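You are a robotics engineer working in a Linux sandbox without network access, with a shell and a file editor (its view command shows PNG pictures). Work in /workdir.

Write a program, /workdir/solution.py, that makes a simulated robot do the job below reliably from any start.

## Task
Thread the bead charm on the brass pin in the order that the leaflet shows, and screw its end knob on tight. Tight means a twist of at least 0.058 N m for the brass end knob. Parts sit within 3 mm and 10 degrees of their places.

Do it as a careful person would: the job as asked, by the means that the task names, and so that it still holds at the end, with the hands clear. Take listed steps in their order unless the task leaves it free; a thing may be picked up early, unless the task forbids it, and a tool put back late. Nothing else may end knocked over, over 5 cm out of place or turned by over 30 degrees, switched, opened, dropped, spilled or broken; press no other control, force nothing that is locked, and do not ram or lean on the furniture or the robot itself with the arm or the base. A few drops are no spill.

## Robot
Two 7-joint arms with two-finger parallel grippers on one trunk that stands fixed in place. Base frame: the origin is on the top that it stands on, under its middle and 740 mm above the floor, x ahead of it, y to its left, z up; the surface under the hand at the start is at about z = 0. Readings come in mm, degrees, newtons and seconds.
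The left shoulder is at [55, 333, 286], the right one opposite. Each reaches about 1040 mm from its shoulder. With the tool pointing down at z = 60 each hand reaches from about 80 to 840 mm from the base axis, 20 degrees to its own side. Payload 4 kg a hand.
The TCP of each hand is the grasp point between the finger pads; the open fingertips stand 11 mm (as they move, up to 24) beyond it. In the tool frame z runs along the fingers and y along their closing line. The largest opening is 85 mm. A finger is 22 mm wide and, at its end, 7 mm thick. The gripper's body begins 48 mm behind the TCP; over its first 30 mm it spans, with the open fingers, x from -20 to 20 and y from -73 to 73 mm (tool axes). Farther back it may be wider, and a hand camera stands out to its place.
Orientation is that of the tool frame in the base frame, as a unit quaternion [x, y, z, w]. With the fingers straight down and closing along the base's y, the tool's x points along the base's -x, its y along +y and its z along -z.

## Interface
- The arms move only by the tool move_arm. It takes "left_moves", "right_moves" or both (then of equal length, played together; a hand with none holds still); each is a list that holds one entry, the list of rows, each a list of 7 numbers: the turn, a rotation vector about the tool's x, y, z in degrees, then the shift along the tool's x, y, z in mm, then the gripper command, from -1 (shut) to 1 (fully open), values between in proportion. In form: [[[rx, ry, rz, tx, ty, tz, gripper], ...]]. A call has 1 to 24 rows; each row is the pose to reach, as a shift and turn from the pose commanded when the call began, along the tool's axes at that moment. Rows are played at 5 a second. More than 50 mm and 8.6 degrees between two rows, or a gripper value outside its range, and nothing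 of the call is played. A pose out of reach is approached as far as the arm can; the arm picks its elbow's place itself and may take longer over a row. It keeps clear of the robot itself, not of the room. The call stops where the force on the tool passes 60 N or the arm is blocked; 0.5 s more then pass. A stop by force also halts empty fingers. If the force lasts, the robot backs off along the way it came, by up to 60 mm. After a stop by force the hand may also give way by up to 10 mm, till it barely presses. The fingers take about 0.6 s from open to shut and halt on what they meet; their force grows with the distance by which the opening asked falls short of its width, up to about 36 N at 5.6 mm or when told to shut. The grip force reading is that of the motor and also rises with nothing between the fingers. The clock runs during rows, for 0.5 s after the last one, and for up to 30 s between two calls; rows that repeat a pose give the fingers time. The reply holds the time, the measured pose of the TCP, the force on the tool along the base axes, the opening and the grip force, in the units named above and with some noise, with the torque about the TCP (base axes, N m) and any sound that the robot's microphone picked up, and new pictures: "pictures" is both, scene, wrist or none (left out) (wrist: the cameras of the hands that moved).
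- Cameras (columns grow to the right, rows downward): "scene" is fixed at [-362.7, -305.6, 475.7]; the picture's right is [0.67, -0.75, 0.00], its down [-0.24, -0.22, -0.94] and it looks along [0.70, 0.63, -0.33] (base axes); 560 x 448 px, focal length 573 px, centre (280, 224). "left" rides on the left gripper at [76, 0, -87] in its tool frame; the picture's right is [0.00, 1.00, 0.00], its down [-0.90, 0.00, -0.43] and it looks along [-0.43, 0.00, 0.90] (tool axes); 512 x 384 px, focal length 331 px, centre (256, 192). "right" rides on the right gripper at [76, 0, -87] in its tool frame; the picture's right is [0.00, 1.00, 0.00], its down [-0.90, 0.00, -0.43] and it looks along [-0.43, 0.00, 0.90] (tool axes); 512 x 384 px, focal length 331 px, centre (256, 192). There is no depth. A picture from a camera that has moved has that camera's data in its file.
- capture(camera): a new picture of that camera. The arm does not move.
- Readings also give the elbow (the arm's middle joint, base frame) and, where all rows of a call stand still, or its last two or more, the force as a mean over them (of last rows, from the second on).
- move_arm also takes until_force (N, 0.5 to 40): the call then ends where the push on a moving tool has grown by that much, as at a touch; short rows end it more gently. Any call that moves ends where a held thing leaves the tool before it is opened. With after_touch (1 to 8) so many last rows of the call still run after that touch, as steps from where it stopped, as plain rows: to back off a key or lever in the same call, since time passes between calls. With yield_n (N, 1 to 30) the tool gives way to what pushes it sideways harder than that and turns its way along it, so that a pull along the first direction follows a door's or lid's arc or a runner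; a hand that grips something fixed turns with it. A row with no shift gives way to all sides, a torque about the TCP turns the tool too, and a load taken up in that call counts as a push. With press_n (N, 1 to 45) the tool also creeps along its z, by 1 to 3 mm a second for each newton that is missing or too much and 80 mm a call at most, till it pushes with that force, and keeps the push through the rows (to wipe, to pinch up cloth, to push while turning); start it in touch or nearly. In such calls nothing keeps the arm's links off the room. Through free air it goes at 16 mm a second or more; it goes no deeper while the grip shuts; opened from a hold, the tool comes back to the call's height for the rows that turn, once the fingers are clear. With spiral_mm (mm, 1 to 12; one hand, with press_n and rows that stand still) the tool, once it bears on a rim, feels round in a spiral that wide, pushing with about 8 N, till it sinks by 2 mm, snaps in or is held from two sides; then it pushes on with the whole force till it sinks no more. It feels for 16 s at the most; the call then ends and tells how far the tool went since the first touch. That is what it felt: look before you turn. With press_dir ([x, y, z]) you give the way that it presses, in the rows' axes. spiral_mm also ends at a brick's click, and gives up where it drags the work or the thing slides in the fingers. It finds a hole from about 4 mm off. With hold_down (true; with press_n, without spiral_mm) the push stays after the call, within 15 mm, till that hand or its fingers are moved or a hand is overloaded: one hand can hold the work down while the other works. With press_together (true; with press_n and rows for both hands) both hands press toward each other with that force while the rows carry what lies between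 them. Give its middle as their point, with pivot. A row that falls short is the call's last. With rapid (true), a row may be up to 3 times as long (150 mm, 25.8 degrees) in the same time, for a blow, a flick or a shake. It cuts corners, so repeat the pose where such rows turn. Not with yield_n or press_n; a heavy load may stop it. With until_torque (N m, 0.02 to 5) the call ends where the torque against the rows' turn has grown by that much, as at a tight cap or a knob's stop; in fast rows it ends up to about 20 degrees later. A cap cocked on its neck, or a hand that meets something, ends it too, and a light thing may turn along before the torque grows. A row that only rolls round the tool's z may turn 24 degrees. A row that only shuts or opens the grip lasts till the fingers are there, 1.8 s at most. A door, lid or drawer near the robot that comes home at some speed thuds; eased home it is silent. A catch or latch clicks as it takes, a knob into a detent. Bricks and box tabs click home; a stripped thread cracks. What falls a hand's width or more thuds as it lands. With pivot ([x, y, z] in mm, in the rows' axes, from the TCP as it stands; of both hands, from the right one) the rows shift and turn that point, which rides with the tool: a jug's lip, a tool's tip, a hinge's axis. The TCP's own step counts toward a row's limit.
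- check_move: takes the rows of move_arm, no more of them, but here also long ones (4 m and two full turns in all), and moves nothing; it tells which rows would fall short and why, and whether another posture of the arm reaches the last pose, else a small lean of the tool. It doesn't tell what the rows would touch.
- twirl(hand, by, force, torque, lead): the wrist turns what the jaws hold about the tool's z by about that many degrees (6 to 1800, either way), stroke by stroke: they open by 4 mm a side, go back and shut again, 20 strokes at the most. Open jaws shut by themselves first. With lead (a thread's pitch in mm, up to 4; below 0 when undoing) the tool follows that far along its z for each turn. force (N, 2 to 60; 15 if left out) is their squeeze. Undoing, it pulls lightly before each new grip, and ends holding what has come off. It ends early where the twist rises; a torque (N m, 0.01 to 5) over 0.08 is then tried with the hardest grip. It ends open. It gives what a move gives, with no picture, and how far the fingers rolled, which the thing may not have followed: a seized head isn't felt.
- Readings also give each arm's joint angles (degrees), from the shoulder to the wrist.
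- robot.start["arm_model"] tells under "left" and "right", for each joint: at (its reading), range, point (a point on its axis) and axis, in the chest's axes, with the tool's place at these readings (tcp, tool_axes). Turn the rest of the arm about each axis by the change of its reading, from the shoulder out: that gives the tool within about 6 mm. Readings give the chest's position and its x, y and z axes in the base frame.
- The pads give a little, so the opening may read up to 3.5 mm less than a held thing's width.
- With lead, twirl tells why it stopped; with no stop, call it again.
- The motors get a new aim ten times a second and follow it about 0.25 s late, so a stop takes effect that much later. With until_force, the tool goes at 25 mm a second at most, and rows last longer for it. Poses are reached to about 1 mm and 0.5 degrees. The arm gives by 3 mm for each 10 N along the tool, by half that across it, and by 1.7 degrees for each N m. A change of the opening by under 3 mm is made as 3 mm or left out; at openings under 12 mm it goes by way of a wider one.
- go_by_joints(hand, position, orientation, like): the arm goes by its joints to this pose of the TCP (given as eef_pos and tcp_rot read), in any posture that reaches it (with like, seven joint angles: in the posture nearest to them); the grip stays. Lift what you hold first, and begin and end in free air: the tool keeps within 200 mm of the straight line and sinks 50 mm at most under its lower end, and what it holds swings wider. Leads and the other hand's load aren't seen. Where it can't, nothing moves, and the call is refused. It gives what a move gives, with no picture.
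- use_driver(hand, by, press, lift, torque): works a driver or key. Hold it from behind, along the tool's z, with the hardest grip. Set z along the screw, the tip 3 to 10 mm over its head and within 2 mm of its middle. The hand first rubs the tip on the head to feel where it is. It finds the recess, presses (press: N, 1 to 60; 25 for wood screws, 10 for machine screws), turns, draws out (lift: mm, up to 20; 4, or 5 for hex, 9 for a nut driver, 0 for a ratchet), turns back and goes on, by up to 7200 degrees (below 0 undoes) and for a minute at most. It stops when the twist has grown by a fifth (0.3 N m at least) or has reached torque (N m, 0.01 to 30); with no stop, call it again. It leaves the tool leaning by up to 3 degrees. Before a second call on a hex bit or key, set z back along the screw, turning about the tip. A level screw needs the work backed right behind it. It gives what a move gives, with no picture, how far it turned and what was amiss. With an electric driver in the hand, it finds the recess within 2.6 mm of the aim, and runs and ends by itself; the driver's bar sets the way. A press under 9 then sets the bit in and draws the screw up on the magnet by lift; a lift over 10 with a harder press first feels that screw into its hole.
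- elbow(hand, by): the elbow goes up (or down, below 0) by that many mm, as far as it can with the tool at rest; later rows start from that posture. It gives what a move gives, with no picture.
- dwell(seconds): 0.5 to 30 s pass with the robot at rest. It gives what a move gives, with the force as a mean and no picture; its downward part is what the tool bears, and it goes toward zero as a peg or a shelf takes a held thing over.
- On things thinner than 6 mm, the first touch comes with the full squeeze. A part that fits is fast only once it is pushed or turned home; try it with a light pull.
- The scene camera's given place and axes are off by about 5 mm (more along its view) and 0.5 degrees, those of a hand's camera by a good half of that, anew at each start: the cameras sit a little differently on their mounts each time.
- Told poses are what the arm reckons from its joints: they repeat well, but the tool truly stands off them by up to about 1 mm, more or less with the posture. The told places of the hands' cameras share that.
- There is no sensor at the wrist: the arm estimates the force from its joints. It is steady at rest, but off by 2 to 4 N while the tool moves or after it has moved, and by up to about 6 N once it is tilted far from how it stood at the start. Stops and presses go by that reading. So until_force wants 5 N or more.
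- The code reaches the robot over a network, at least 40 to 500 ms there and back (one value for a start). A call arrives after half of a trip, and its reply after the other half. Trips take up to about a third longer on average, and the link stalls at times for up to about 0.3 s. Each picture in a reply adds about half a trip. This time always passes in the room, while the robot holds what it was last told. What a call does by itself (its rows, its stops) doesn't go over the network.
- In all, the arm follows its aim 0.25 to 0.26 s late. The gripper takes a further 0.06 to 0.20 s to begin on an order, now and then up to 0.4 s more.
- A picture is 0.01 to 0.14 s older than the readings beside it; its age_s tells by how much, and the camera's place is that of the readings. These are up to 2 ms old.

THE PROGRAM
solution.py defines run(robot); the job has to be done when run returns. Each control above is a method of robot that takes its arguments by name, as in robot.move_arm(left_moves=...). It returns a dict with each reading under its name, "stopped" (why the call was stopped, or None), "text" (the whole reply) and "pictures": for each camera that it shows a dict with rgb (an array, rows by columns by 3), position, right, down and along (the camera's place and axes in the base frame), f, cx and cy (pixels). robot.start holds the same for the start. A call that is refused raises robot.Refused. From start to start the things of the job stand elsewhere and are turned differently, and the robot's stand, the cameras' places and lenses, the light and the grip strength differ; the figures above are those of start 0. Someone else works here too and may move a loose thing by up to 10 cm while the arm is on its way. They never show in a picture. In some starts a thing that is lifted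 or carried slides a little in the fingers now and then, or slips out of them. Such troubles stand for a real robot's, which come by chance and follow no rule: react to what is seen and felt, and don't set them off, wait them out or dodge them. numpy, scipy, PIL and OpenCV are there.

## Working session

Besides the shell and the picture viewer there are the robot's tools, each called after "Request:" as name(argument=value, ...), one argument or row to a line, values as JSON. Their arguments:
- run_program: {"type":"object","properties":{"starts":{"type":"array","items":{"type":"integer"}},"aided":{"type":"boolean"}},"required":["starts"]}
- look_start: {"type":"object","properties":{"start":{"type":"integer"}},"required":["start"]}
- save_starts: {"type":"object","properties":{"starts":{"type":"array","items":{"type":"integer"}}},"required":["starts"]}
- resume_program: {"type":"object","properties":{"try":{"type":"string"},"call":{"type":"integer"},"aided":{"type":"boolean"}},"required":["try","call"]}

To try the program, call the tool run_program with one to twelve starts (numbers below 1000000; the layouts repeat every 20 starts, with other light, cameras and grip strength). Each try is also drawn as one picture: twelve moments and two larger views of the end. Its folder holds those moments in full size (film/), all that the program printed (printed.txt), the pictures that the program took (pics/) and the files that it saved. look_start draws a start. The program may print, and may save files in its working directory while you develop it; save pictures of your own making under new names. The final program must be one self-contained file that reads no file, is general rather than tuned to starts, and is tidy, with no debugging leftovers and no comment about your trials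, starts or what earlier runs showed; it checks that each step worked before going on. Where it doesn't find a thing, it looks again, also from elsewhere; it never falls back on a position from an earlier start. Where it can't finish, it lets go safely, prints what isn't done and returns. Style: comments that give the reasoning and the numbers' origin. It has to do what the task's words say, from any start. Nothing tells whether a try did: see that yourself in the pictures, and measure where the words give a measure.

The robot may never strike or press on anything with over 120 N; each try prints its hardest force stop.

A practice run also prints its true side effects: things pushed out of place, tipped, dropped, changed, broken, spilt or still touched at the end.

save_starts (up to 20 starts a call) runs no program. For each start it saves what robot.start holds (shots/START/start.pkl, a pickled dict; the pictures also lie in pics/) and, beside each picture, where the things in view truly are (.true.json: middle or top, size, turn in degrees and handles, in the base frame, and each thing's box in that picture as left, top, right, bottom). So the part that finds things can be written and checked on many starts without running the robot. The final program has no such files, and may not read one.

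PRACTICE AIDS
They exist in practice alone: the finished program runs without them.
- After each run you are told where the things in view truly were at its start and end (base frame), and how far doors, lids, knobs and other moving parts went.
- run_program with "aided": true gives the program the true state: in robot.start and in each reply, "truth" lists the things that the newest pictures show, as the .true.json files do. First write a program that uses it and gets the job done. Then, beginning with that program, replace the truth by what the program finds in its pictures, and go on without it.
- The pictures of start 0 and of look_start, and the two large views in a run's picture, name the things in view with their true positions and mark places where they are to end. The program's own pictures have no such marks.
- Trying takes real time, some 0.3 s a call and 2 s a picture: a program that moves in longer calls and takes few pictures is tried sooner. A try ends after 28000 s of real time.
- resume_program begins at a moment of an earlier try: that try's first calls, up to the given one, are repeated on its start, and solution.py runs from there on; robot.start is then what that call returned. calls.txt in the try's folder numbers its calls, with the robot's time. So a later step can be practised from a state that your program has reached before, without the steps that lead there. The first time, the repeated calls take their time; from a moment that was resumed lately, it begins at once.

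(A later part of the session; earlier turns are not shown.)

Request:
run_program(
  starts=[3010,3011,3012,3013,3014,3015,3016,3017,3018,3019],
)

```text
start 3010: the program ran to its end; ended at 598 s after 242 calls; force stops 0; side effects: none; picture: runs/039_start3010/film.png
truly, at the start (base frame, mm): large turquoise bead middle [213.0, 135.0, 8.0], turned -42.0 degrees; large china bead middle [297.0, 249.0, 10.0], turned -98.0 degrees; large agate bead middle [429.0, 114.0, 11.0], turned 33.0 degrees; large walnut bead middle [420.0, 239.0, 9.0], turned -158.0 degrees; large jade bead middle [382.0, 413.0, 10.0], turned 74.0 degrees; large amber bead middle [327.0, -54.0, 9.0], turned 12.0 degrees; large obsidian bead middle [470.0, 124.0, 7.0], turned -69.0 degrees; brass end knob middle [358.0, 165.0, 8.0], turned -52.0 degrees; large glass bead middle [278.0, 292.0, 21.0], turned -90.0 degrees; brass bead pin middle [320.0, 183.0, 86.0], turned -90.0 degrees; bead board middle [330.0, 48.0, 8.0], turned -90.0 degrees; large quartz bead middle [278.0, 74.0, 21.0], turned -90.0 degrees; bead board middle [330.0, 318.0, 8.0], turned -90.0 degrees; large amethyst bead middle [382.0, 344.0, 19.0], turned -90.0 degrees; bobbin spindle middle [315.0, -186.0, 47.0], turned -90.0 degrees; leaflet middle [600.0, 185.0, 133.0], turned -88.0 degrees
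truly, at the end (base frame, mm): large turquoise bead middle [320.0, 183.0, 37.0], turned 131.0 degrees; large china bead middle [320.0, 182.0, 55.0], turned -106.0 degrees; large agate bead middle [320.0, 183.0, 76.0], turned 63.0 degrees; large walnut bead middle [320.0, 182.0, 95.0], turned -152.0 degrees; large jade bead middle [320.0, 183.0, 114.0], turned -105.0 degrees; large amber bead middle [320.0, 183.0, 132.0], turned 11.0 degrees; large obsidian bead middle [320.0, 183.0, 149.0], turned -19.0 degrees; brass end knob middle [320.0, 183.0, 165.0], turned 3.0 degrees; leaflet middle [600.0, 185.0, 133.0], turned -88.0 degrees; brass bead pin middle [320.0, 183.0, 86.0], turned -88.0 degrees; drive wheel middle [421.0, -232.0, 26.0], turned -90.0 degrees; large amethyst bead middle [382.0, 344.0, 19.0], turned -90.0 degrees; bobbin spindle middle [315.0, -186.0, 47.0], turned -90.0 degrees; bead board middle [330.0, 318.0, 8.0], turned -90.0 degrees; large glass bead middle [278.0, 292.0, 21.0], turned -90.0 degrees; spooler parts board middle [355.0, -232.0, 12.0], turned -90.0 degrees
The leaflet shows: turquoise bead, china bead, agate bead, walnut bead, jade bead, amber bead, obsidian bead, end knob
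The charm is threaded and its knob is tight.

start 3011: the program ran to its end; ended at 613 s after 248 calls; force stops 0; side effects: none; picture: runs/039_start3011/film.png
truly, at the start (base frame, mm): large turquoise bead middle [296.0, -28.0, 8.0], turned -21.0 degrees; large china bead middle [372.0, 428.0, 10.0], turned -108.0 degrees; large agate bead middle [405.0, 225.0, 11.0], turned 72.0 degrees; large walnut bead middle [477.0, 231.0, 9.0], turned -22.0 degrees; large jade bead middle [195.0, 322.0, 10.0], turned -33.0 degrees; large amber bead middle [433.0, 159.0, 9.0], turned 23.0 degrees; large obsidian bead middle [308.0, 327.0, 7.0], turned -136.0 degrees; brass end knob middle [219.0, -53.0, 8.0], turned -126.0 degrees; brass bead pin middle [320.0, 183.0, 86.0], turned -90.0 degrees; large quartz bead middle [278.0, 74.0, 21.0], turned -90.0 degrees; bead board middle [330.0, 48.0, 8.0], turned -90.0 degrees; large glass bead middle [349.0, 324.0, 21.0], turned -101.0 degrees; leaflet middle [612.0, 148.0, 133.0], turned -89.0 degrees; bobbin spindle middle [315.0, -186.0, 47.0], turned -90.0 degrees; bead board middle [405.0, 339.0, 8.0], turned -101.0 degrees; crank handle middle [315.0, -232.0, 40.0], turned -90.0 degrees
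truly, at the end (base frame, mm): large turquoise bead middle [321.0, 183.0, 37.0], turned 147.0 degrees; large china bead middle [320.0, 183.0, 55.0], turned 78.0 degrees; large agate bead middle [320.0, 183.0, 76.0], turned 72.0 degrees; large walnut bead middle [320.0, 182.0, 95.0], turned -72.0 degrees; large jade bead middle [320.0, 183.0, 114.0], turned 45.0 degrees; large amber bead middle [321.0, 183.0, 132.0], turned 22.0 degrees; large obsidian bead middle [320.0, 183.0, 149.0], turned -38.0 degrees; brass end knob middle [320.0, 183.0, 165.0], turned -172.0 degrees; leaflet middle [612.0, 148.0, 133.0], turned -89.0 degrees; brass bead pin middle [320.0, 183.0, 86.0], turned -90.0 degrees; crank handle middle [315.0, -232.0, 40.0], turned -90.0 degrees; large glass bead middle [349.0, 324.0, 21.0], turned -101.0 degrees; drive wheel middle [421.0, -232.0, 26.0], turned -90.0 degrees; large amethyst bead middle [461.0, 354.0, 19.0], turned -101.0 degrees; bobbin spindle middle [315.0, -186.0, 47.0], turned -90.0 degrees; bead board middle [405.0, 339.0, 8.0], turned -101.0 degrees
The leaflet shows: turquoise bead, china bead, agate bead, walnut bead, jade bead, amber bead, obsidian bead, end knob
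The charm is threaded and its knob is tight.

start 3012: the program ran to its end; ended at 596 s after 246 calls; force stops 0; side effects: none; picture: runs/039_start3012/film.png
truly, at the start (base frame, mm): large turquoise bead middle [374.0, 143.0, 8.0], turned -139.0 degrees; large china bead middle [447.0, 61.0, 10.0], turned 44.0 degrees; large agate bead middle [461.0, 319.0, 11.0], turned -85.0 degrees; large walnut bead middle [370.0, -31.0, 9.0], turned -163.0 degrees; large jade bead middle [258.0, 135.0, 10.0], turned -35.0 degrees; large amber bead middle [224.0, -18.0, 9.0], turned 24.0 degrees; large obsidian bead middle [476.0, 220.0, 7.0], turned -1.0 degrees; brass end knob middle [237.0, 221.0, 8.0], turned 2.0 degrees; bead board middle [330.0, 48.0, 8.0], turned -90.0 degrees; large quartz bead middle [278.0, 74.0, 21.0], turned -90.0 degrees; brass bead pin middle [320.0, 183.0, 86.0], turned -90.0 degrees; bobbin spindle middle [315.0, -186.0, 47.0], turned -90.0 degrees; large glass bead middle [278.0, 292.0, 21.0], turned -90.0 degrees; large amethyst bead middle [382.0, 344.0, 19.0], turned -90.0 degrees; bead board middle [330.0, 318.0, 8.0], turned -90.0 degrees; crank handle middle [315.0, -232.0, 40.0], turned -90.0 degrees
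truly, at the end (base frame, mm): large turquoise bead middle [321.0, 183.0, 37.0], turned -57.0 degrees; large china bead middle [321.0, 183.0, 55.0], turned 51.0 degrees; large agate bead middle [320.0, 183.0, 76.0], turned -79.0 degrees; large walnut bead middle [320.0, 183.0, 95.0], turned -161.0 degrees; large jade bead middle [320.0, 183.0, 114.0], turned 147.0 degrees; large amber bead middle [320.0, 183.0, 132.0], turned 46.0 degrees; large obsidian bead middle [320.0, 183.0, 149.0], turned -5.0 degrees; brass end knob middle [320.0, 183.0, 165.0], turned -154.0 degrees; leaflet middle [614.0, 208.0, 133.0], turned -86.0 degrees; brass bead pin middle [320.0, 183.0, 86.0], turned -89.0 degrees; crank handle middle [315.0, -232.0, 40.0], turned -90.0 degrees; drive wheel middle [421.0, -232.0, 26.0], turned -90.0 degrees; large amethyst bead middle [382.0, 344.0, 19.0], turned -90.0 degrees; bobbin spindle middle [315.0, -186.0, 47.0], turned -90.0 degrees; bead board middle [330.0, 318.0, 8.0], turned -90.0 degrees; large glass bead middle [278.0, 292.0, 21.0], turned -90.0 degrees
The leaflet shows: turquoise bead, china bead, agate bead, walnut bead, jade bead, amber bead, obsidian bead, end knob
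The charm is threaded and its knob is tight.

start 3013: the program ran to its end; ended at 578 s after 228 calls; force stops 0; side effects: none; picture: runs/039_start3013/film.png
truly, at the start (base frame, mm): large turquoise bead middle [210.0, 184.0, 8.0], turned -104.0 degrees; large china bead middle [461.0, 82.0, 10.0], turned -163.0 degrees; large agate bead middle [461.0, 262.0, 11.0], turned 101.0 degrees; large walnut bead middle [243.0, 258.0, 9.0], turned 104.0 degrees; large jade bead middle [399.0, 372.0, 21.0], turned 93.0 degrees; large amber bead middle [296.0, 5.0, 9.0], turned 167.0 degrees; large obsidian bead middle [386.0, 176.0, 7.0], turned 50.0 degrees; brass end knob middle [458.0, 143.0, 8.0], turned 138.0 degrees; bead board middle [330.0, 98.0, 8.0], turned -90.0 degrees; large quartz bead middle [278.0, 124.0, 21.0], turned -90.0 degrees; brass bead pin middle [320.0, 233.0, 86.0], turned -90.0 degrees; large glass bead middle [305.0, 374.0, 21.0], turned -90.0 degrees; large amethyst bead middle [409.0, 426.0, 19.0], turned -90.0 degrees; bobbin spindle middle [315.0, -136.0, 47.0], turned -90.0 degrees; bead board middle [357.0, 400.0, 8.0], turned -90.0 degrees; leaflet middle [616.0, 199.0, 133.0], turned -90.0 degrees
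truly, at the end (base frame, mm): large turquoise bead middle [319.0, 233.0, 37.0], turned 150.0 degrees; large china bead middle [319.0, 233.0, 55.0], turned -165.0 degrees; large agate bead middle [320.0, 234.0, 76.0], turned 96.0 degrees; large walnut bead middle [320.0, 233.0, 95.0], turned -48.0 degrees; large jade bead middle [320.0, 233.0, 114.0], turned 142.0 degrees; large amber bead middle [320.0, 233.0, 132.0], turned 173.0 degrees; large obsidian bead middle [320.0, 233.0, 149.0], turned 47.0 degrees; brass end knob middle [320.0, 233.0, 165.0], turned 93.0 degrees; leaflet middle [616.0, 199.0, 133.0], turned -90.0 degrees; brass bead pin middle [320.0, 233.0, 86.0], turned -90.0 degrees; drive wheel middle [421.0, -182.0, 26.0], turned -90.0 degrees; bead board middle [330.0, 98.0, 8.0], turned -90.0 degrees; large quartz bead middle [278.0, 124.0, 21.0], turned -90.0 degrees; spooler parts board middle [355.0, -182.0, 12.0], turned -90.0 degrees; large glass bead middle [305.0, 374.0, 21.0], turned -90.0 degrees; large amethyst bead middle [409.0, 426.0, 19.0], turned -90.0 degrees
The leaflet shows: turquoise bead, china bead, agate bead, walnut bead, jade bead, amber bead, obsidian bead, end knob
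The charm is threaded and its knob is tight.

start 3014: the program ran to its end; ended at 667 s after 253 calls; force stops 0; side effects: none; picture: runs/039_start3014/film.png
truly, at the start (base frame, mm): large turquoise bead middle [185.0, 64.0, 8.0], turned -74.0 degrees; large china bead middle [271.0, 422.0, 10.0], turned 18.0 degrees; large agate bead middle [438.0, 54.0, 11.0], turned -31.0 degrees; large walnut bead middle [458.0, 298.0, 9.0], turned 82.0 degrees; large jade bead middle [159.0, 346.0, 10.0], turned 43.0 degrees; large amber bead middle [358.0, -69.0, 9.0], turned 171.0 degrees; large obsidian bead middle [360.0, 215.0, 7.0], turned -133.0 degrees; brass end knob middle [270.0, 24.0, 19.0], turned 126.0 degrees; brass bead pin middle [320.0, 183.0, 86.0], turned -90.0 degrees; large amethyst bead middle [315.0, 335.0, 19.0], turned -98.0 degrees; large quartz bead middle [266.0, 64.0, 21.0], turned -88.0 degrees; bead board middle [319.0, 40.0, 8.0], turned -88.0 degrees; large glass bead middle [205.0, 297.0, 21.0], turned -98.0 degrees; bead board middle [260.0, 316.0, 8.0], turned -98.0 degrees; leaflet middle [592.0, 169.0, 133.0], turned -90.0 degrees; bobbin spindle middle [315.0, -186.0, 47.0], turned -90.0 degrees
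truly, at the end (base frame, mm): large turquoise bead middle [320.0, 183.0, 37.0], turned 101.0 degrees; large china bead middle [319.0, 183.0, 55.0], turned 64.0 degrees; large agate bead middle [319.0, 183.0, 76.0], turned -25.0 degrees; large walnut bead middle [321.0, 183.0, 95.0], turned 137.0 degrees; large jade bead middle [320.0, 183.0, 114.0], turned 174.0 degrees; large amber bead middle [320.0, 182.0, 132.0], turned 171.0 degrees; large obsidian bead middle [320.0, 182.0, 149.0], turned -63.0 degrees; brass end knob middle [320.0, 183.0, 165.0], turned 70.0 degrees; leaflet middle [592.0, 169.0, 133.0], turned -90.0 degrees; brass bead pin middle [320.0, 183.0, 86.0], turned -90.0 degrees; crank handle middle [315.0, -232.0, 40.0], turned -90.0 degrees; drive wheel middle [421.0, -232.0, 26.0], turned -90.0 degrees; bobbin spindle middle [315.0, -186.0, 47.0], turned -90.0 degrees; large amethyst bead middle [315.0, 335.0, 19.0], turned -98.0 degrees; spooler parts board middle [355.0, -232.0, 12.0], turned -90.0 degrees; bead board middle [319.0, 40.0, 8.0], turned -88.0 degrees
The leaflet shows: turquoise bead, china bead, agate bead, walnut bead, jade bead, amber bead, obsidian bead, end knob
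The charm is threaded and its knob is tight.

start 3015: the program ran to its end; ended at 567 s after 234 calls; force stops 0; side effects: none; picture: runs/039_start3015/film.png
truly, at the start (base frame, mm): large turquoise bead middle [258.0, 148.0, 8.0], turned -81.0 degrees; large china bead middle [184.0, 301.0, 10.0], turned -179.0 degrees; large agate bead middle [222.0, 312.0, 11.0], turned -120.0 degrees; large walnut bead middle [206.0, 23.0, 9.0], turned -35.0 degrees; large jade bead middle [458.0, 304.0, 10.0], turned -40.0 degrees; large amber bead middle [214.0, 93.0, 9.0], turned -125.0 degrees; large obsidian bead middle [303.0, 70.0, 7.0], turned -100.0 degrees; brass end knob middle [449.0, 258.0, 8.0], turned 53.0 degrees; large quartz bead middle [316.0, 34.0, 21.0], turned -68.0 degrees; bead board middle [373.0, 29.0, 8.0], turned -68.0 degrees; brass bead pin middle [320.0, 183.0, 86.0], turned -90.0 degrees; leaflet middle [605.0, 67.0, 133.0], turned -91.0 degrees; bobbin spindle middle [315.0, -186.0, 47.0], turned -90.0 degrees; large glass bead middle [278.0, 292.0, 21.0], turned -90.0 degrees; crank handle middle [315.0, -232.0, 40.0], turned -90.0 degrees; axle thumb nut middle [258.0, -184.0, 19.0], turned -90.0 degrees
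truly, at the end (base frame, mm): large turquoise bead middle [321.0, 183.0, 37.0], turned 112.0 degrees; large china bead middle [320.0, 183.0, 55.0], turned -99.0 degrees; large agate bead middle [320.0, 183.0, 76.0], turned -30.0 degrees; large walnut bead middle [321.0, 183.0, 95.0], turned -13.0 degrees; large jade bead middle [320.0, 183.0, 114.0], turned -41.0 degrees; large amber bead middle [320.0, 183.0, 132.0], turned -116.0 degrees; large obsidian bead middle [320.0, 183.0, 149.0], turned 59.0 degrees; brass end knob middle [320.0, 183.0, 165.0], turned 2.0 degrees; brass bead pin middle [320.0, 183.0, 86.0], turned -90.0 degrees; leaflet middle [605.0, 67.0, 133.0], turned -91.0 degrees; crank handle middle [315.0, -232.0, 40.0], turned -90.0 degrees; drive wheel middle [421.0, -232.0, 26.0], turned -90.0 degrees; large amethyst bead middle [382.0, 344.0, 19.0], turned -90.0 degrees; bobbin spindle middle [315.0, -186.0, 47.0], turned -90.0 degrees; bare white bobbin middle [315.0, -278.0, 33.0], turned -90.0 degrees; bead board middle [330.0, 318.0, 8.0], turned -90.0 degrees
The leaflet shows: turquoise bead, china bead, agate bead, walnut bead, jade bead, amber bead, obsidian bead, end knob
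The charm is threaded and its knob is tight.

start 3016: the program ran to its end; ended at 782 s after 304 calls; force stops 0; side effects: none; picture: runs/039_start3016/film.png
truly, at the start (base frame, mm): large turquoise bead middle [348.0, 240.0, 8.0], turned -21.0 degrees; large china bead middle [431.0, 172.0, 10.0], turned -113.0 degrees; large agate bead middle [429.0, 116.0, 11.0], turned 151.0 degrees; large walnut bead middle [198.0, 397.0, 20.0], turned -63.0 degrees; large jade bead middle [140.0, 126.0, 10.0], turned -74.0 degrees; large amber bead middle [318.0, -19.0, 9.0], turned 139.0 degrees; large obsidian bead middle [392.0, 408.0, 7.0], turned 178.0 degrees; brass end knob middle [158.0, 27.0, 8.0], turned -154.0 degrees; leaflet middle [570.0, 227.0, 133.0], turned -92.0 degrees; large amethyst bead middle [261.0, 404.0, 19.0], turned -62.0 degrees; brass bead pin middle [270.0, 233.0, 86.0], turned -90.0 degrees; bead board middle [284.0, 75.0, 8.0], turned -108.0 degrees; large glass bead middle [193.0, 309.0, 21.0], turned -62.0 degrees; bead board middle [227.0, 357.0, 8.0], turned -62.0 degrees; large quartz bead middle [242.0, 115.0, 21.0], turned -108.0 degrees; bobbin spindle middle [265.0, -136.0, 47.0], turned -90.0 degrees
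truly, at the end (base frame, mm): large turquoise bead middle [270.0, 233.0, 37.0], turned 118.0 degrees; large china bead middle [270.0, 233.0, 55.0], turned -122.0 degrees; large agate bead middle [270.0, 233.0, 76.0], turned 156.0 degrees; large walnut bead middle [270.0, 233.0, 95.0], turned 82.0 degrees; large jade bead middle [270.0, 234.0, 114.0], turned 56.0 degrees; large amber bead middle [270.0, 234.0, 132.0], turned 136.0 degrees; large obsidian bead middle [270.0, 234.0, 149.0], turned -114.0 degrees; brass end knob middle [270.0, 233.0, 165.0], turned -169.0 degrees; leaflet middle [570.0, 227.0, 133.0], turned -92.0 degrees; brass bead pin middle [270.0, 233.0, 86.0], turned -90.0 degrees; drive wheel middle [371.0, -182.0, 26.0], turned -90.0 degrees; crank handle middle [265.0, -182.0, 40.0], turned -90.0 degrees; large quartz bead middle [242.0, 115.0, 21.0], turned -108.0 degrees; bead board middle [284.0, 75.0, 8.0], turned -108.0 degrees; bobbin spindle middle [265.0, -136.0, 47.0], turned -90.0 degrees; spooler parts board middle [305.0, -182.0, 12.0], turned -90.0 degrees
The leaflet shows: turquoise bead, china bead, agate bead, walnut bead, jade bead, amber bead, obsidian bead, end knob
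walnut bead: the left arm did not get through: stopped in row 20 (left hand): the held thing left the tool; the commanded pose is now the measured one
walnut bead: it does not go over the pin's tip
The charm is threaded and its knob is tight.

start 3017: the program ran to its end; ended at 1084 s after 301 calls; force stops 0; side effects: charm turquoise on the floor; picture: runs/039_start3017/film.png
truly, at the start (base frame, mm): large turquoise bead middle [215.0, 251.0, 8.0], turned 148.0 degrees; large china bead middle [458.0, 390.0, 10.0], turned -54.0 degrees; large agate bead middle [410.0, 341.0, 11.0], turned -153.0 degrees; large walnut bead middle [225.0, 549.0, 9.0], turned 23.0 degrees; large jade bead middle [344.0, 620.0, 10.0], turned 41.0 degrees; large amber bead middle [406.0, 419.0, 9.0], turned -46.0 degrees; large obsidian bead middle [363.0, 323.0, 7.0], turned 73.0 degrees; brass end knob middle [261.0, 440.0, 8.0], turned 21.0 degrees; crank handle middle [315.0, -32.0, 40.0], turned -90.0 degrees; bobbin spindle middle [315.0, 14.0, 47.0], turned -90.0 degrees; large amethyst bead middle [382.0, 544.0, 19.0], turned -90.0 degrees; drive wheel middle [421.0, -32.0, 26.0], turned -90.0 degrees; bare white bobbin middle [315.0, -78.0, 33.0], turned -90.0 degrees; spooler parts board middle [355.0, -32.0, 12.0], turned -90.0 degrees; axle thumb nut middle [258.0, 16.0, 19.0], turned -90.0 degrees; brass bead pin middle [320.0, 383.0, 86.0], turned -90.0 degrees
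truly, at the end (base frame, mm): large china bead middle [458.0, 390.0, 10.0], turned -54.0 degrees; large agate bead middle [410.0, 341.0, 11.0], turned -153.0 degrees; large walnut bead middle [225.0, 549.0, 9.0], turned 23.0 degrees; large jade bead middle [344.0, 620.0, 10.0], turned 41.0 degrees; large amber bead middle [406.0, 419.0, 9.0], turned -46.0 degrees; large obsidian bead middle [363.0, 323.0, 7.0], turned 73.0 degrees; brass end knob middle [261.0, 440.0, 8.0], turned 21.0 degrees; leaflet middle [606.0, 353.0, 133.0], turned -92.0 degrees; bead board middle [330.0, 248.0, 8.0], turned -90.0 degrees; leaflet middle [619.0, -287.0, 133.0], turned -90.0 degrees; large quartz bead middle [278.0, 274.0, 21.0], turned -90.0 degrees; brass bead pin middle [320.0, 383.0, 86.0], turned -90.0 degrees; bobbin spindle middle [315.0, 14.0, 47.0], turned -90.0 degrees; bare white bobbin middle [315.0, -78.0, 33.0], turned -90.0 degrees; drive wheel middle [421.0, -32.0, 26.0], turned -90.0 degrees; crank handle middle [315.0, -32.0, 40.0], turned -90.0 degrees
The leaflet shows: turquoise bead, china bead, agate bead, walnut bead, jade bead, amber bead, obsidian bead, end knob
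turquoise bead: the left arm did not get through: stopped in row 13 (left hand): the held thing left the tool; the commanded pose is now the measured one
turquoise bead: it is not to be seen on the bench
turquoise bead: it is not to be seen on the bench
turquoise bead: it is not to be seen on the bench
turquoise bead: it is not to be seen on the bench
turquoise bead: it is not to be seen on the bench
turquoise bead: it is not to be seen on the bench
turquoise bead: it is not to be seen on the bench
turquoise bead: it is not to be seen on the bench
turquoise bead: it is not to be seen on the bench
turquoise bead: it is not to be seen on the bench
turquoise bead: it is not to be seen on the bench
turquoise bead: it is not to be seen on the bench
turquoise bead: it is not to be seen on the bench
turquoise bead: it is not to be seen on the bench
Stopped: the turquoise bead could not be put on. Not done: turquoise bead, china bead, agate bead, walnut bead, jade bead, amber bead, obsidian bead, end knob.

start 3018: the program ran to its end; ended at 640 s after 269 calls; force stops 0; side effects: none; picture: runs/039_start3018/film.png
truly, at the start (base frame, mm): large turquoise bead middle [185.0, 273.0, 8.0], turned 18.0 degrees; large china bead middle [224.0, 376.0, 10.0], turned 36.0 degrees; large agate bead middle [225.0, 27.0, 11.0], turned -158.0 degrees; large walnut bead middle [443.0, 157.0, 9.0], turned -43.0 degrees; large jade bead middle [242.0, 150.0, 10.0], turned 148.0 degrees; large amber bead middle [227.0, -20.0, 9.0], turned -79.0 degrees; large obsidian bead middle [345.0, 404.0, 7.0], turned 22.0 degrees; brass end knob middle [179.0, 146.0, 8.0], turned 119.0 degrees; large amethyst bead middle [347.0, 336.0, 19.0], turned -83.0 degrees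; brass bead pin middle [320.0, 183.0, 86.0], turned -90.0 degrees; large glass bead middle [249.0, 273.0, 21.0], turned -83.0 degrees; bead board middle [298.0, 304.0, 8.0], turned -83.0 degrees; large quartz bead middle [278.0, 74.0, 21.0], turned -90.0 degrees; bead board middle [330.0, 48.0, 8.0], turned -90.0 degrees; bobbin spindle middle [315.0, -186.0, 47.0], turned -90.0 degrees; leaflet middle [610.0, 196.0, 133.0], turned -87.0 degrees
truly, at the end (base frame, mm): large turquoise bead middle [320.0, 183.0, 37.0], turned 121.0 degrees; large china bead middle [320.0, 183.0, 55.0], turned 177.0 degrees; large agate bead middle [320.0, 183.0, 76.0], turned -68.0 degrees; large walnut bead middle [321.0, 183.0, 95.0], turned -45.0 degrees; large jade bead middle [320.0, 183.0, 114.0], turned 155.0 degrees; large amber bead middle [320.0, 183.0, 132.0], turned -61.0 degrees; large obsidian bead middle [320.0, 183.0, 149.0], turned -159.0 degrees; brass end knob middle [320.0, 183.0, 165.0], turned 156.0 degrees; leaflet middle [610.0, 196.0, 133.0], turned -87.0 degrees; brass bead pin middle [320.0, 183.0, 86.0], turned -90.0 degrees; drive wheel middle [421.0, -232.0, 26.0], turned -90.0 degrees; bobbin spindle middle [315.0, -186.0, 47.0], turned -90.0 degrees; large amethyst bead middle [347.0, 336.0, 19.0], turned -83.0 degrees; spooler parts board middle [355.0, -232.0, 12.0], turned -90.0 degrees; large quartz bead middle [278.0, 74.0, 21.0], turned -90.0 degrees; bead board middle [330.0, 48.0, 8.0], turned -90.0 degrees
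The leaflet shows: turquoise bead, china bead, agate bead, walnut bead, jade bead, amber bead, obsidian bead, end knob
The charm is threaded and its knob is tight.

start 3019: the program ran to its end; ended at 669 s after 244 calls; force stops 0; side effects: none; picture: runs/039_start3019/film.png
truly, at the start (base frame, mm): large turquoise bead middle [426.0, 109.0, 8.0], turned 178.0 degrees; large china bead middle [467.0, 200.0, 10.0], turned 143.0 degrees; large agate bead middle [324.0, -12.0, 22.0], turned 8.0 degrees; large walnut bead middle [220.0, 281.0, 9.0], turned 79.0 degrees; large jade bead middle [209.0, 113.0, 10.0], turned 7.0 degrees; large amber bead middle [263.0, 144.0, 9.0], turned 100.0 degrees; large obsidian bead middle [200.0, 361.0, 7.0], turned 49.0 degrees; brass end knob middle [374.0, 219.0, 8.0], turned -151.0 degrees; large glass bead middle [278.0, 292.0, 21.0], turned -90.0 degrees; large amethyst bead middle [382.0, 344.0, 19.0], turned -90.0 degrees; brass bead pin middle [320.0, 183.0, 86.0], turned -90.0 degrees; bead board middle [330.0, 318.0, 8.0], turned -90.0 degrees; bead board middle [279.0, 2.0, 8.0], turned -95.0 degrees; large quartz bead middle [230.0, 33.0, 21.0], turned -95.0 degrees; leaflet middle [610.0, 120.0, 133.0], turned -87.0 degrees; bobbin spindle middle [315.0, -186.0, 47.0], turned -90.0 degrees
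truly, at the end (base frame, mm): large turquoise bead middle [320.0, 183.0, 37.0], turned -6.0 degrees; large china bead middle [320.0, 182.0, 55.0], turned 141.0 degrees; large agate bead middle [320.0, 183.0, 76.0], turned 12.0 degrees; large walnut bead middle [320.0, 183.0, 95.0], turned 138.0 degrees; large jade bead middle [320.0, 182.0, 114.0], turned 10.0 degrees; large amber bead middle [320.0, 183.0, 132.0], turned -21.0 degrees; large obsidian bead middle [320.0, 183.0, 149.0], turned 138.0 degrees; brass end knob middle [320.0, 183.0, 165.0], turned -133.0 degrees; brass bead pin middle [320.0, 183.0, 86.0], turned -89.0 degrees; leaflet middle [610.0, 120.0, 133.0], turned -87.0 degrees; drive wheel middle [421.0, -232.0, 26.0], turned -90.0 degrees; large amethyst bead middle [382.0, 344.0, 19.0], turned -90.0 degrees; bobbin spindle middle [315.0, -186.0, 47.0], turned -90.0 degrees; bead board middle [330.0, 318.0, 8.0], turned -90.0 degrees; large glass bead middle [278.0, 292.0, 21.0], turned -90.0 degrees; spooler parts board middle [355.0, -232.0, 12.0], turned -90.0 degrees
The leaflet shows: turquoise bead, china bead, agate bead, walnut bead, jade bead, amber bead, obsidian bead, end knob
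The charm is threaded and its knob is tight.
```

View /workdir/runs/039_start3017/film.png

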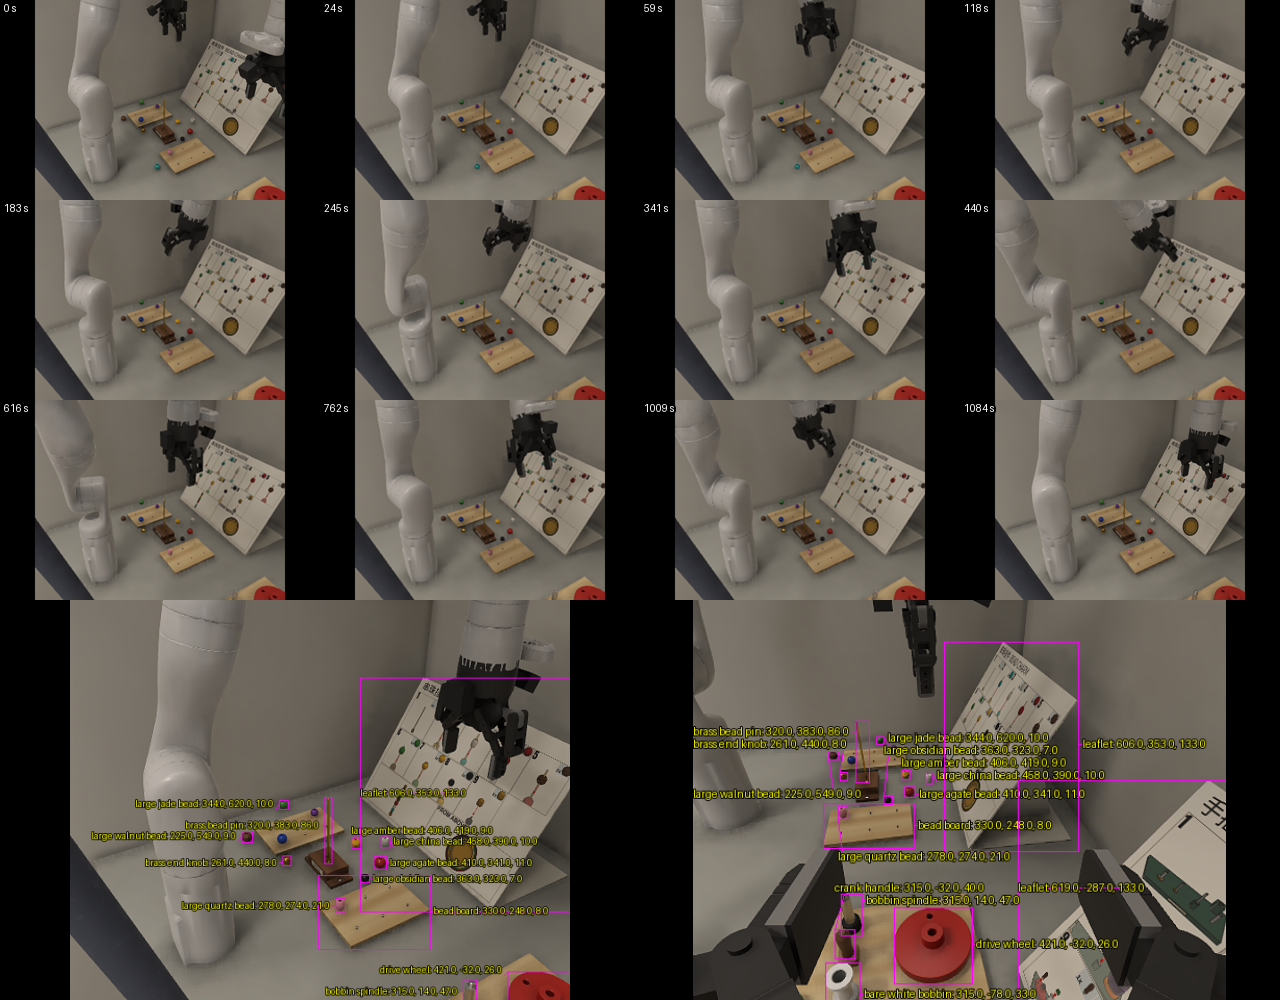

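```bash
cd /workdir; awk 'NR>=28 && NR<=52' runs/039_start3017/calls.txt | tr '\n' ';'; echo; ls runs/039_start3017/pics | grep png | head -14 | tr '\n' ' '; cmp solution.py final_v3.py && cmp solution.py runs/039_start3019/solution.py && echo final in place
```

```text
28 63.3 s move_arm;29 63.5 s capture;30 99.0 s move_arm;31 100.7 s move_arm;32 100.9 s capture;33 103.1 s move_arm;34 105.1 s move_arm;35 106.6 s move_arm;36 108.0 s move_arm;37 111.2 s move_arm;38 116.0 s move_arm;39 118.3 s move_arm;40 118.5 s capture;41 123.4 s move_arm;42 125.3 s move_arm;43 125.5 s capture;44 130.4 s move_arm;45 131.9 s move_arm;46 132.2 s capture;47 145.7 s move_arm;48 145.9 s capture;49 153.8 s move_arm;50 155.9 s move_arm;51 156.2 s capture;52 161.3 s move_arm;
000_left.png 000_right.png 000_scene.png 023_left.png 026_left.png 029_left.png 033_left.png 037_left.png 039_left.png 043_left.png 054_left.png 058_left.png 062_left.png 065_left.png final in place
```

```bash
cd /workdir && cmp solution.py final_v3.py && echo identical && python3 -m py_compile solution.py && echo compiles && wc -l solution.py && grep -nE "open\(|pickle|np\.load|imread|imwrite|truth|\.save\(" solution.py; sed -n 1,45p solution.py
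```

```text
identical
compiles
1543 solution.py
909:def first_open(arm, ways, joints):
991:    k = first_open(arm, ways, joints)
1012:    k = first_open(arm, way(bench, arm.pose, poses), arm.joints)
"""Thread the bead charm on the brass pin and screw its end knob on.

The left hand's camera maps the bench from above (pin, boards, wall, loose parts) and reads the
beads' order off the leaflet. Then, part by part:

1. A grasp is chosen that leaves the hand room, and checked in a close look from just over it.
   A part that cannot go on the pin as it lies is first set down upright on a free spot.
2. The left hand holds the part over the pin. Its own camera and the right hand's, from the side,
   both see the part and the tip, so lining them up does not rest on where the cameras are told to be.
3. The part is lowered by feel. A bead is let go well down the pin; the knob is turned till it binds.
4. The side camera confirms that the part is in its place. If not, it is looked for and taken again.

Lengths are in mm and angles in degrees, in the base frame unless said otherwise.
"""
from collections import namedtuple
from itertools import combinations

import cv2
import numpy as np
from scipy.spatial.transform import Rotation

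UP = np.array([0.0, 0.0, 1.0])


class GiveUp(Exception):
    """The job cannot go on; the message says why."""


class Retry(Exception):
    """One attempt failed, and another may work; the message says why."""


class Lost(Retry):
    """The part that is wanted does not show anywhere on the bench."""


def unit(v):
    return v / np.linalg.norm(v, axis=-1, keepdims=True)


# ----------------------------------------------------------------------------- arms
# A hand's pose is (x, y, z, yaw, tilt), with the closing line always level. At yaw 0
# the camera is on the -x side; a positive tilt leans the hand over to the camera's side.

# Postures, as joint angles worked out on the arm's model. An arm starts out from one of its homes:
```

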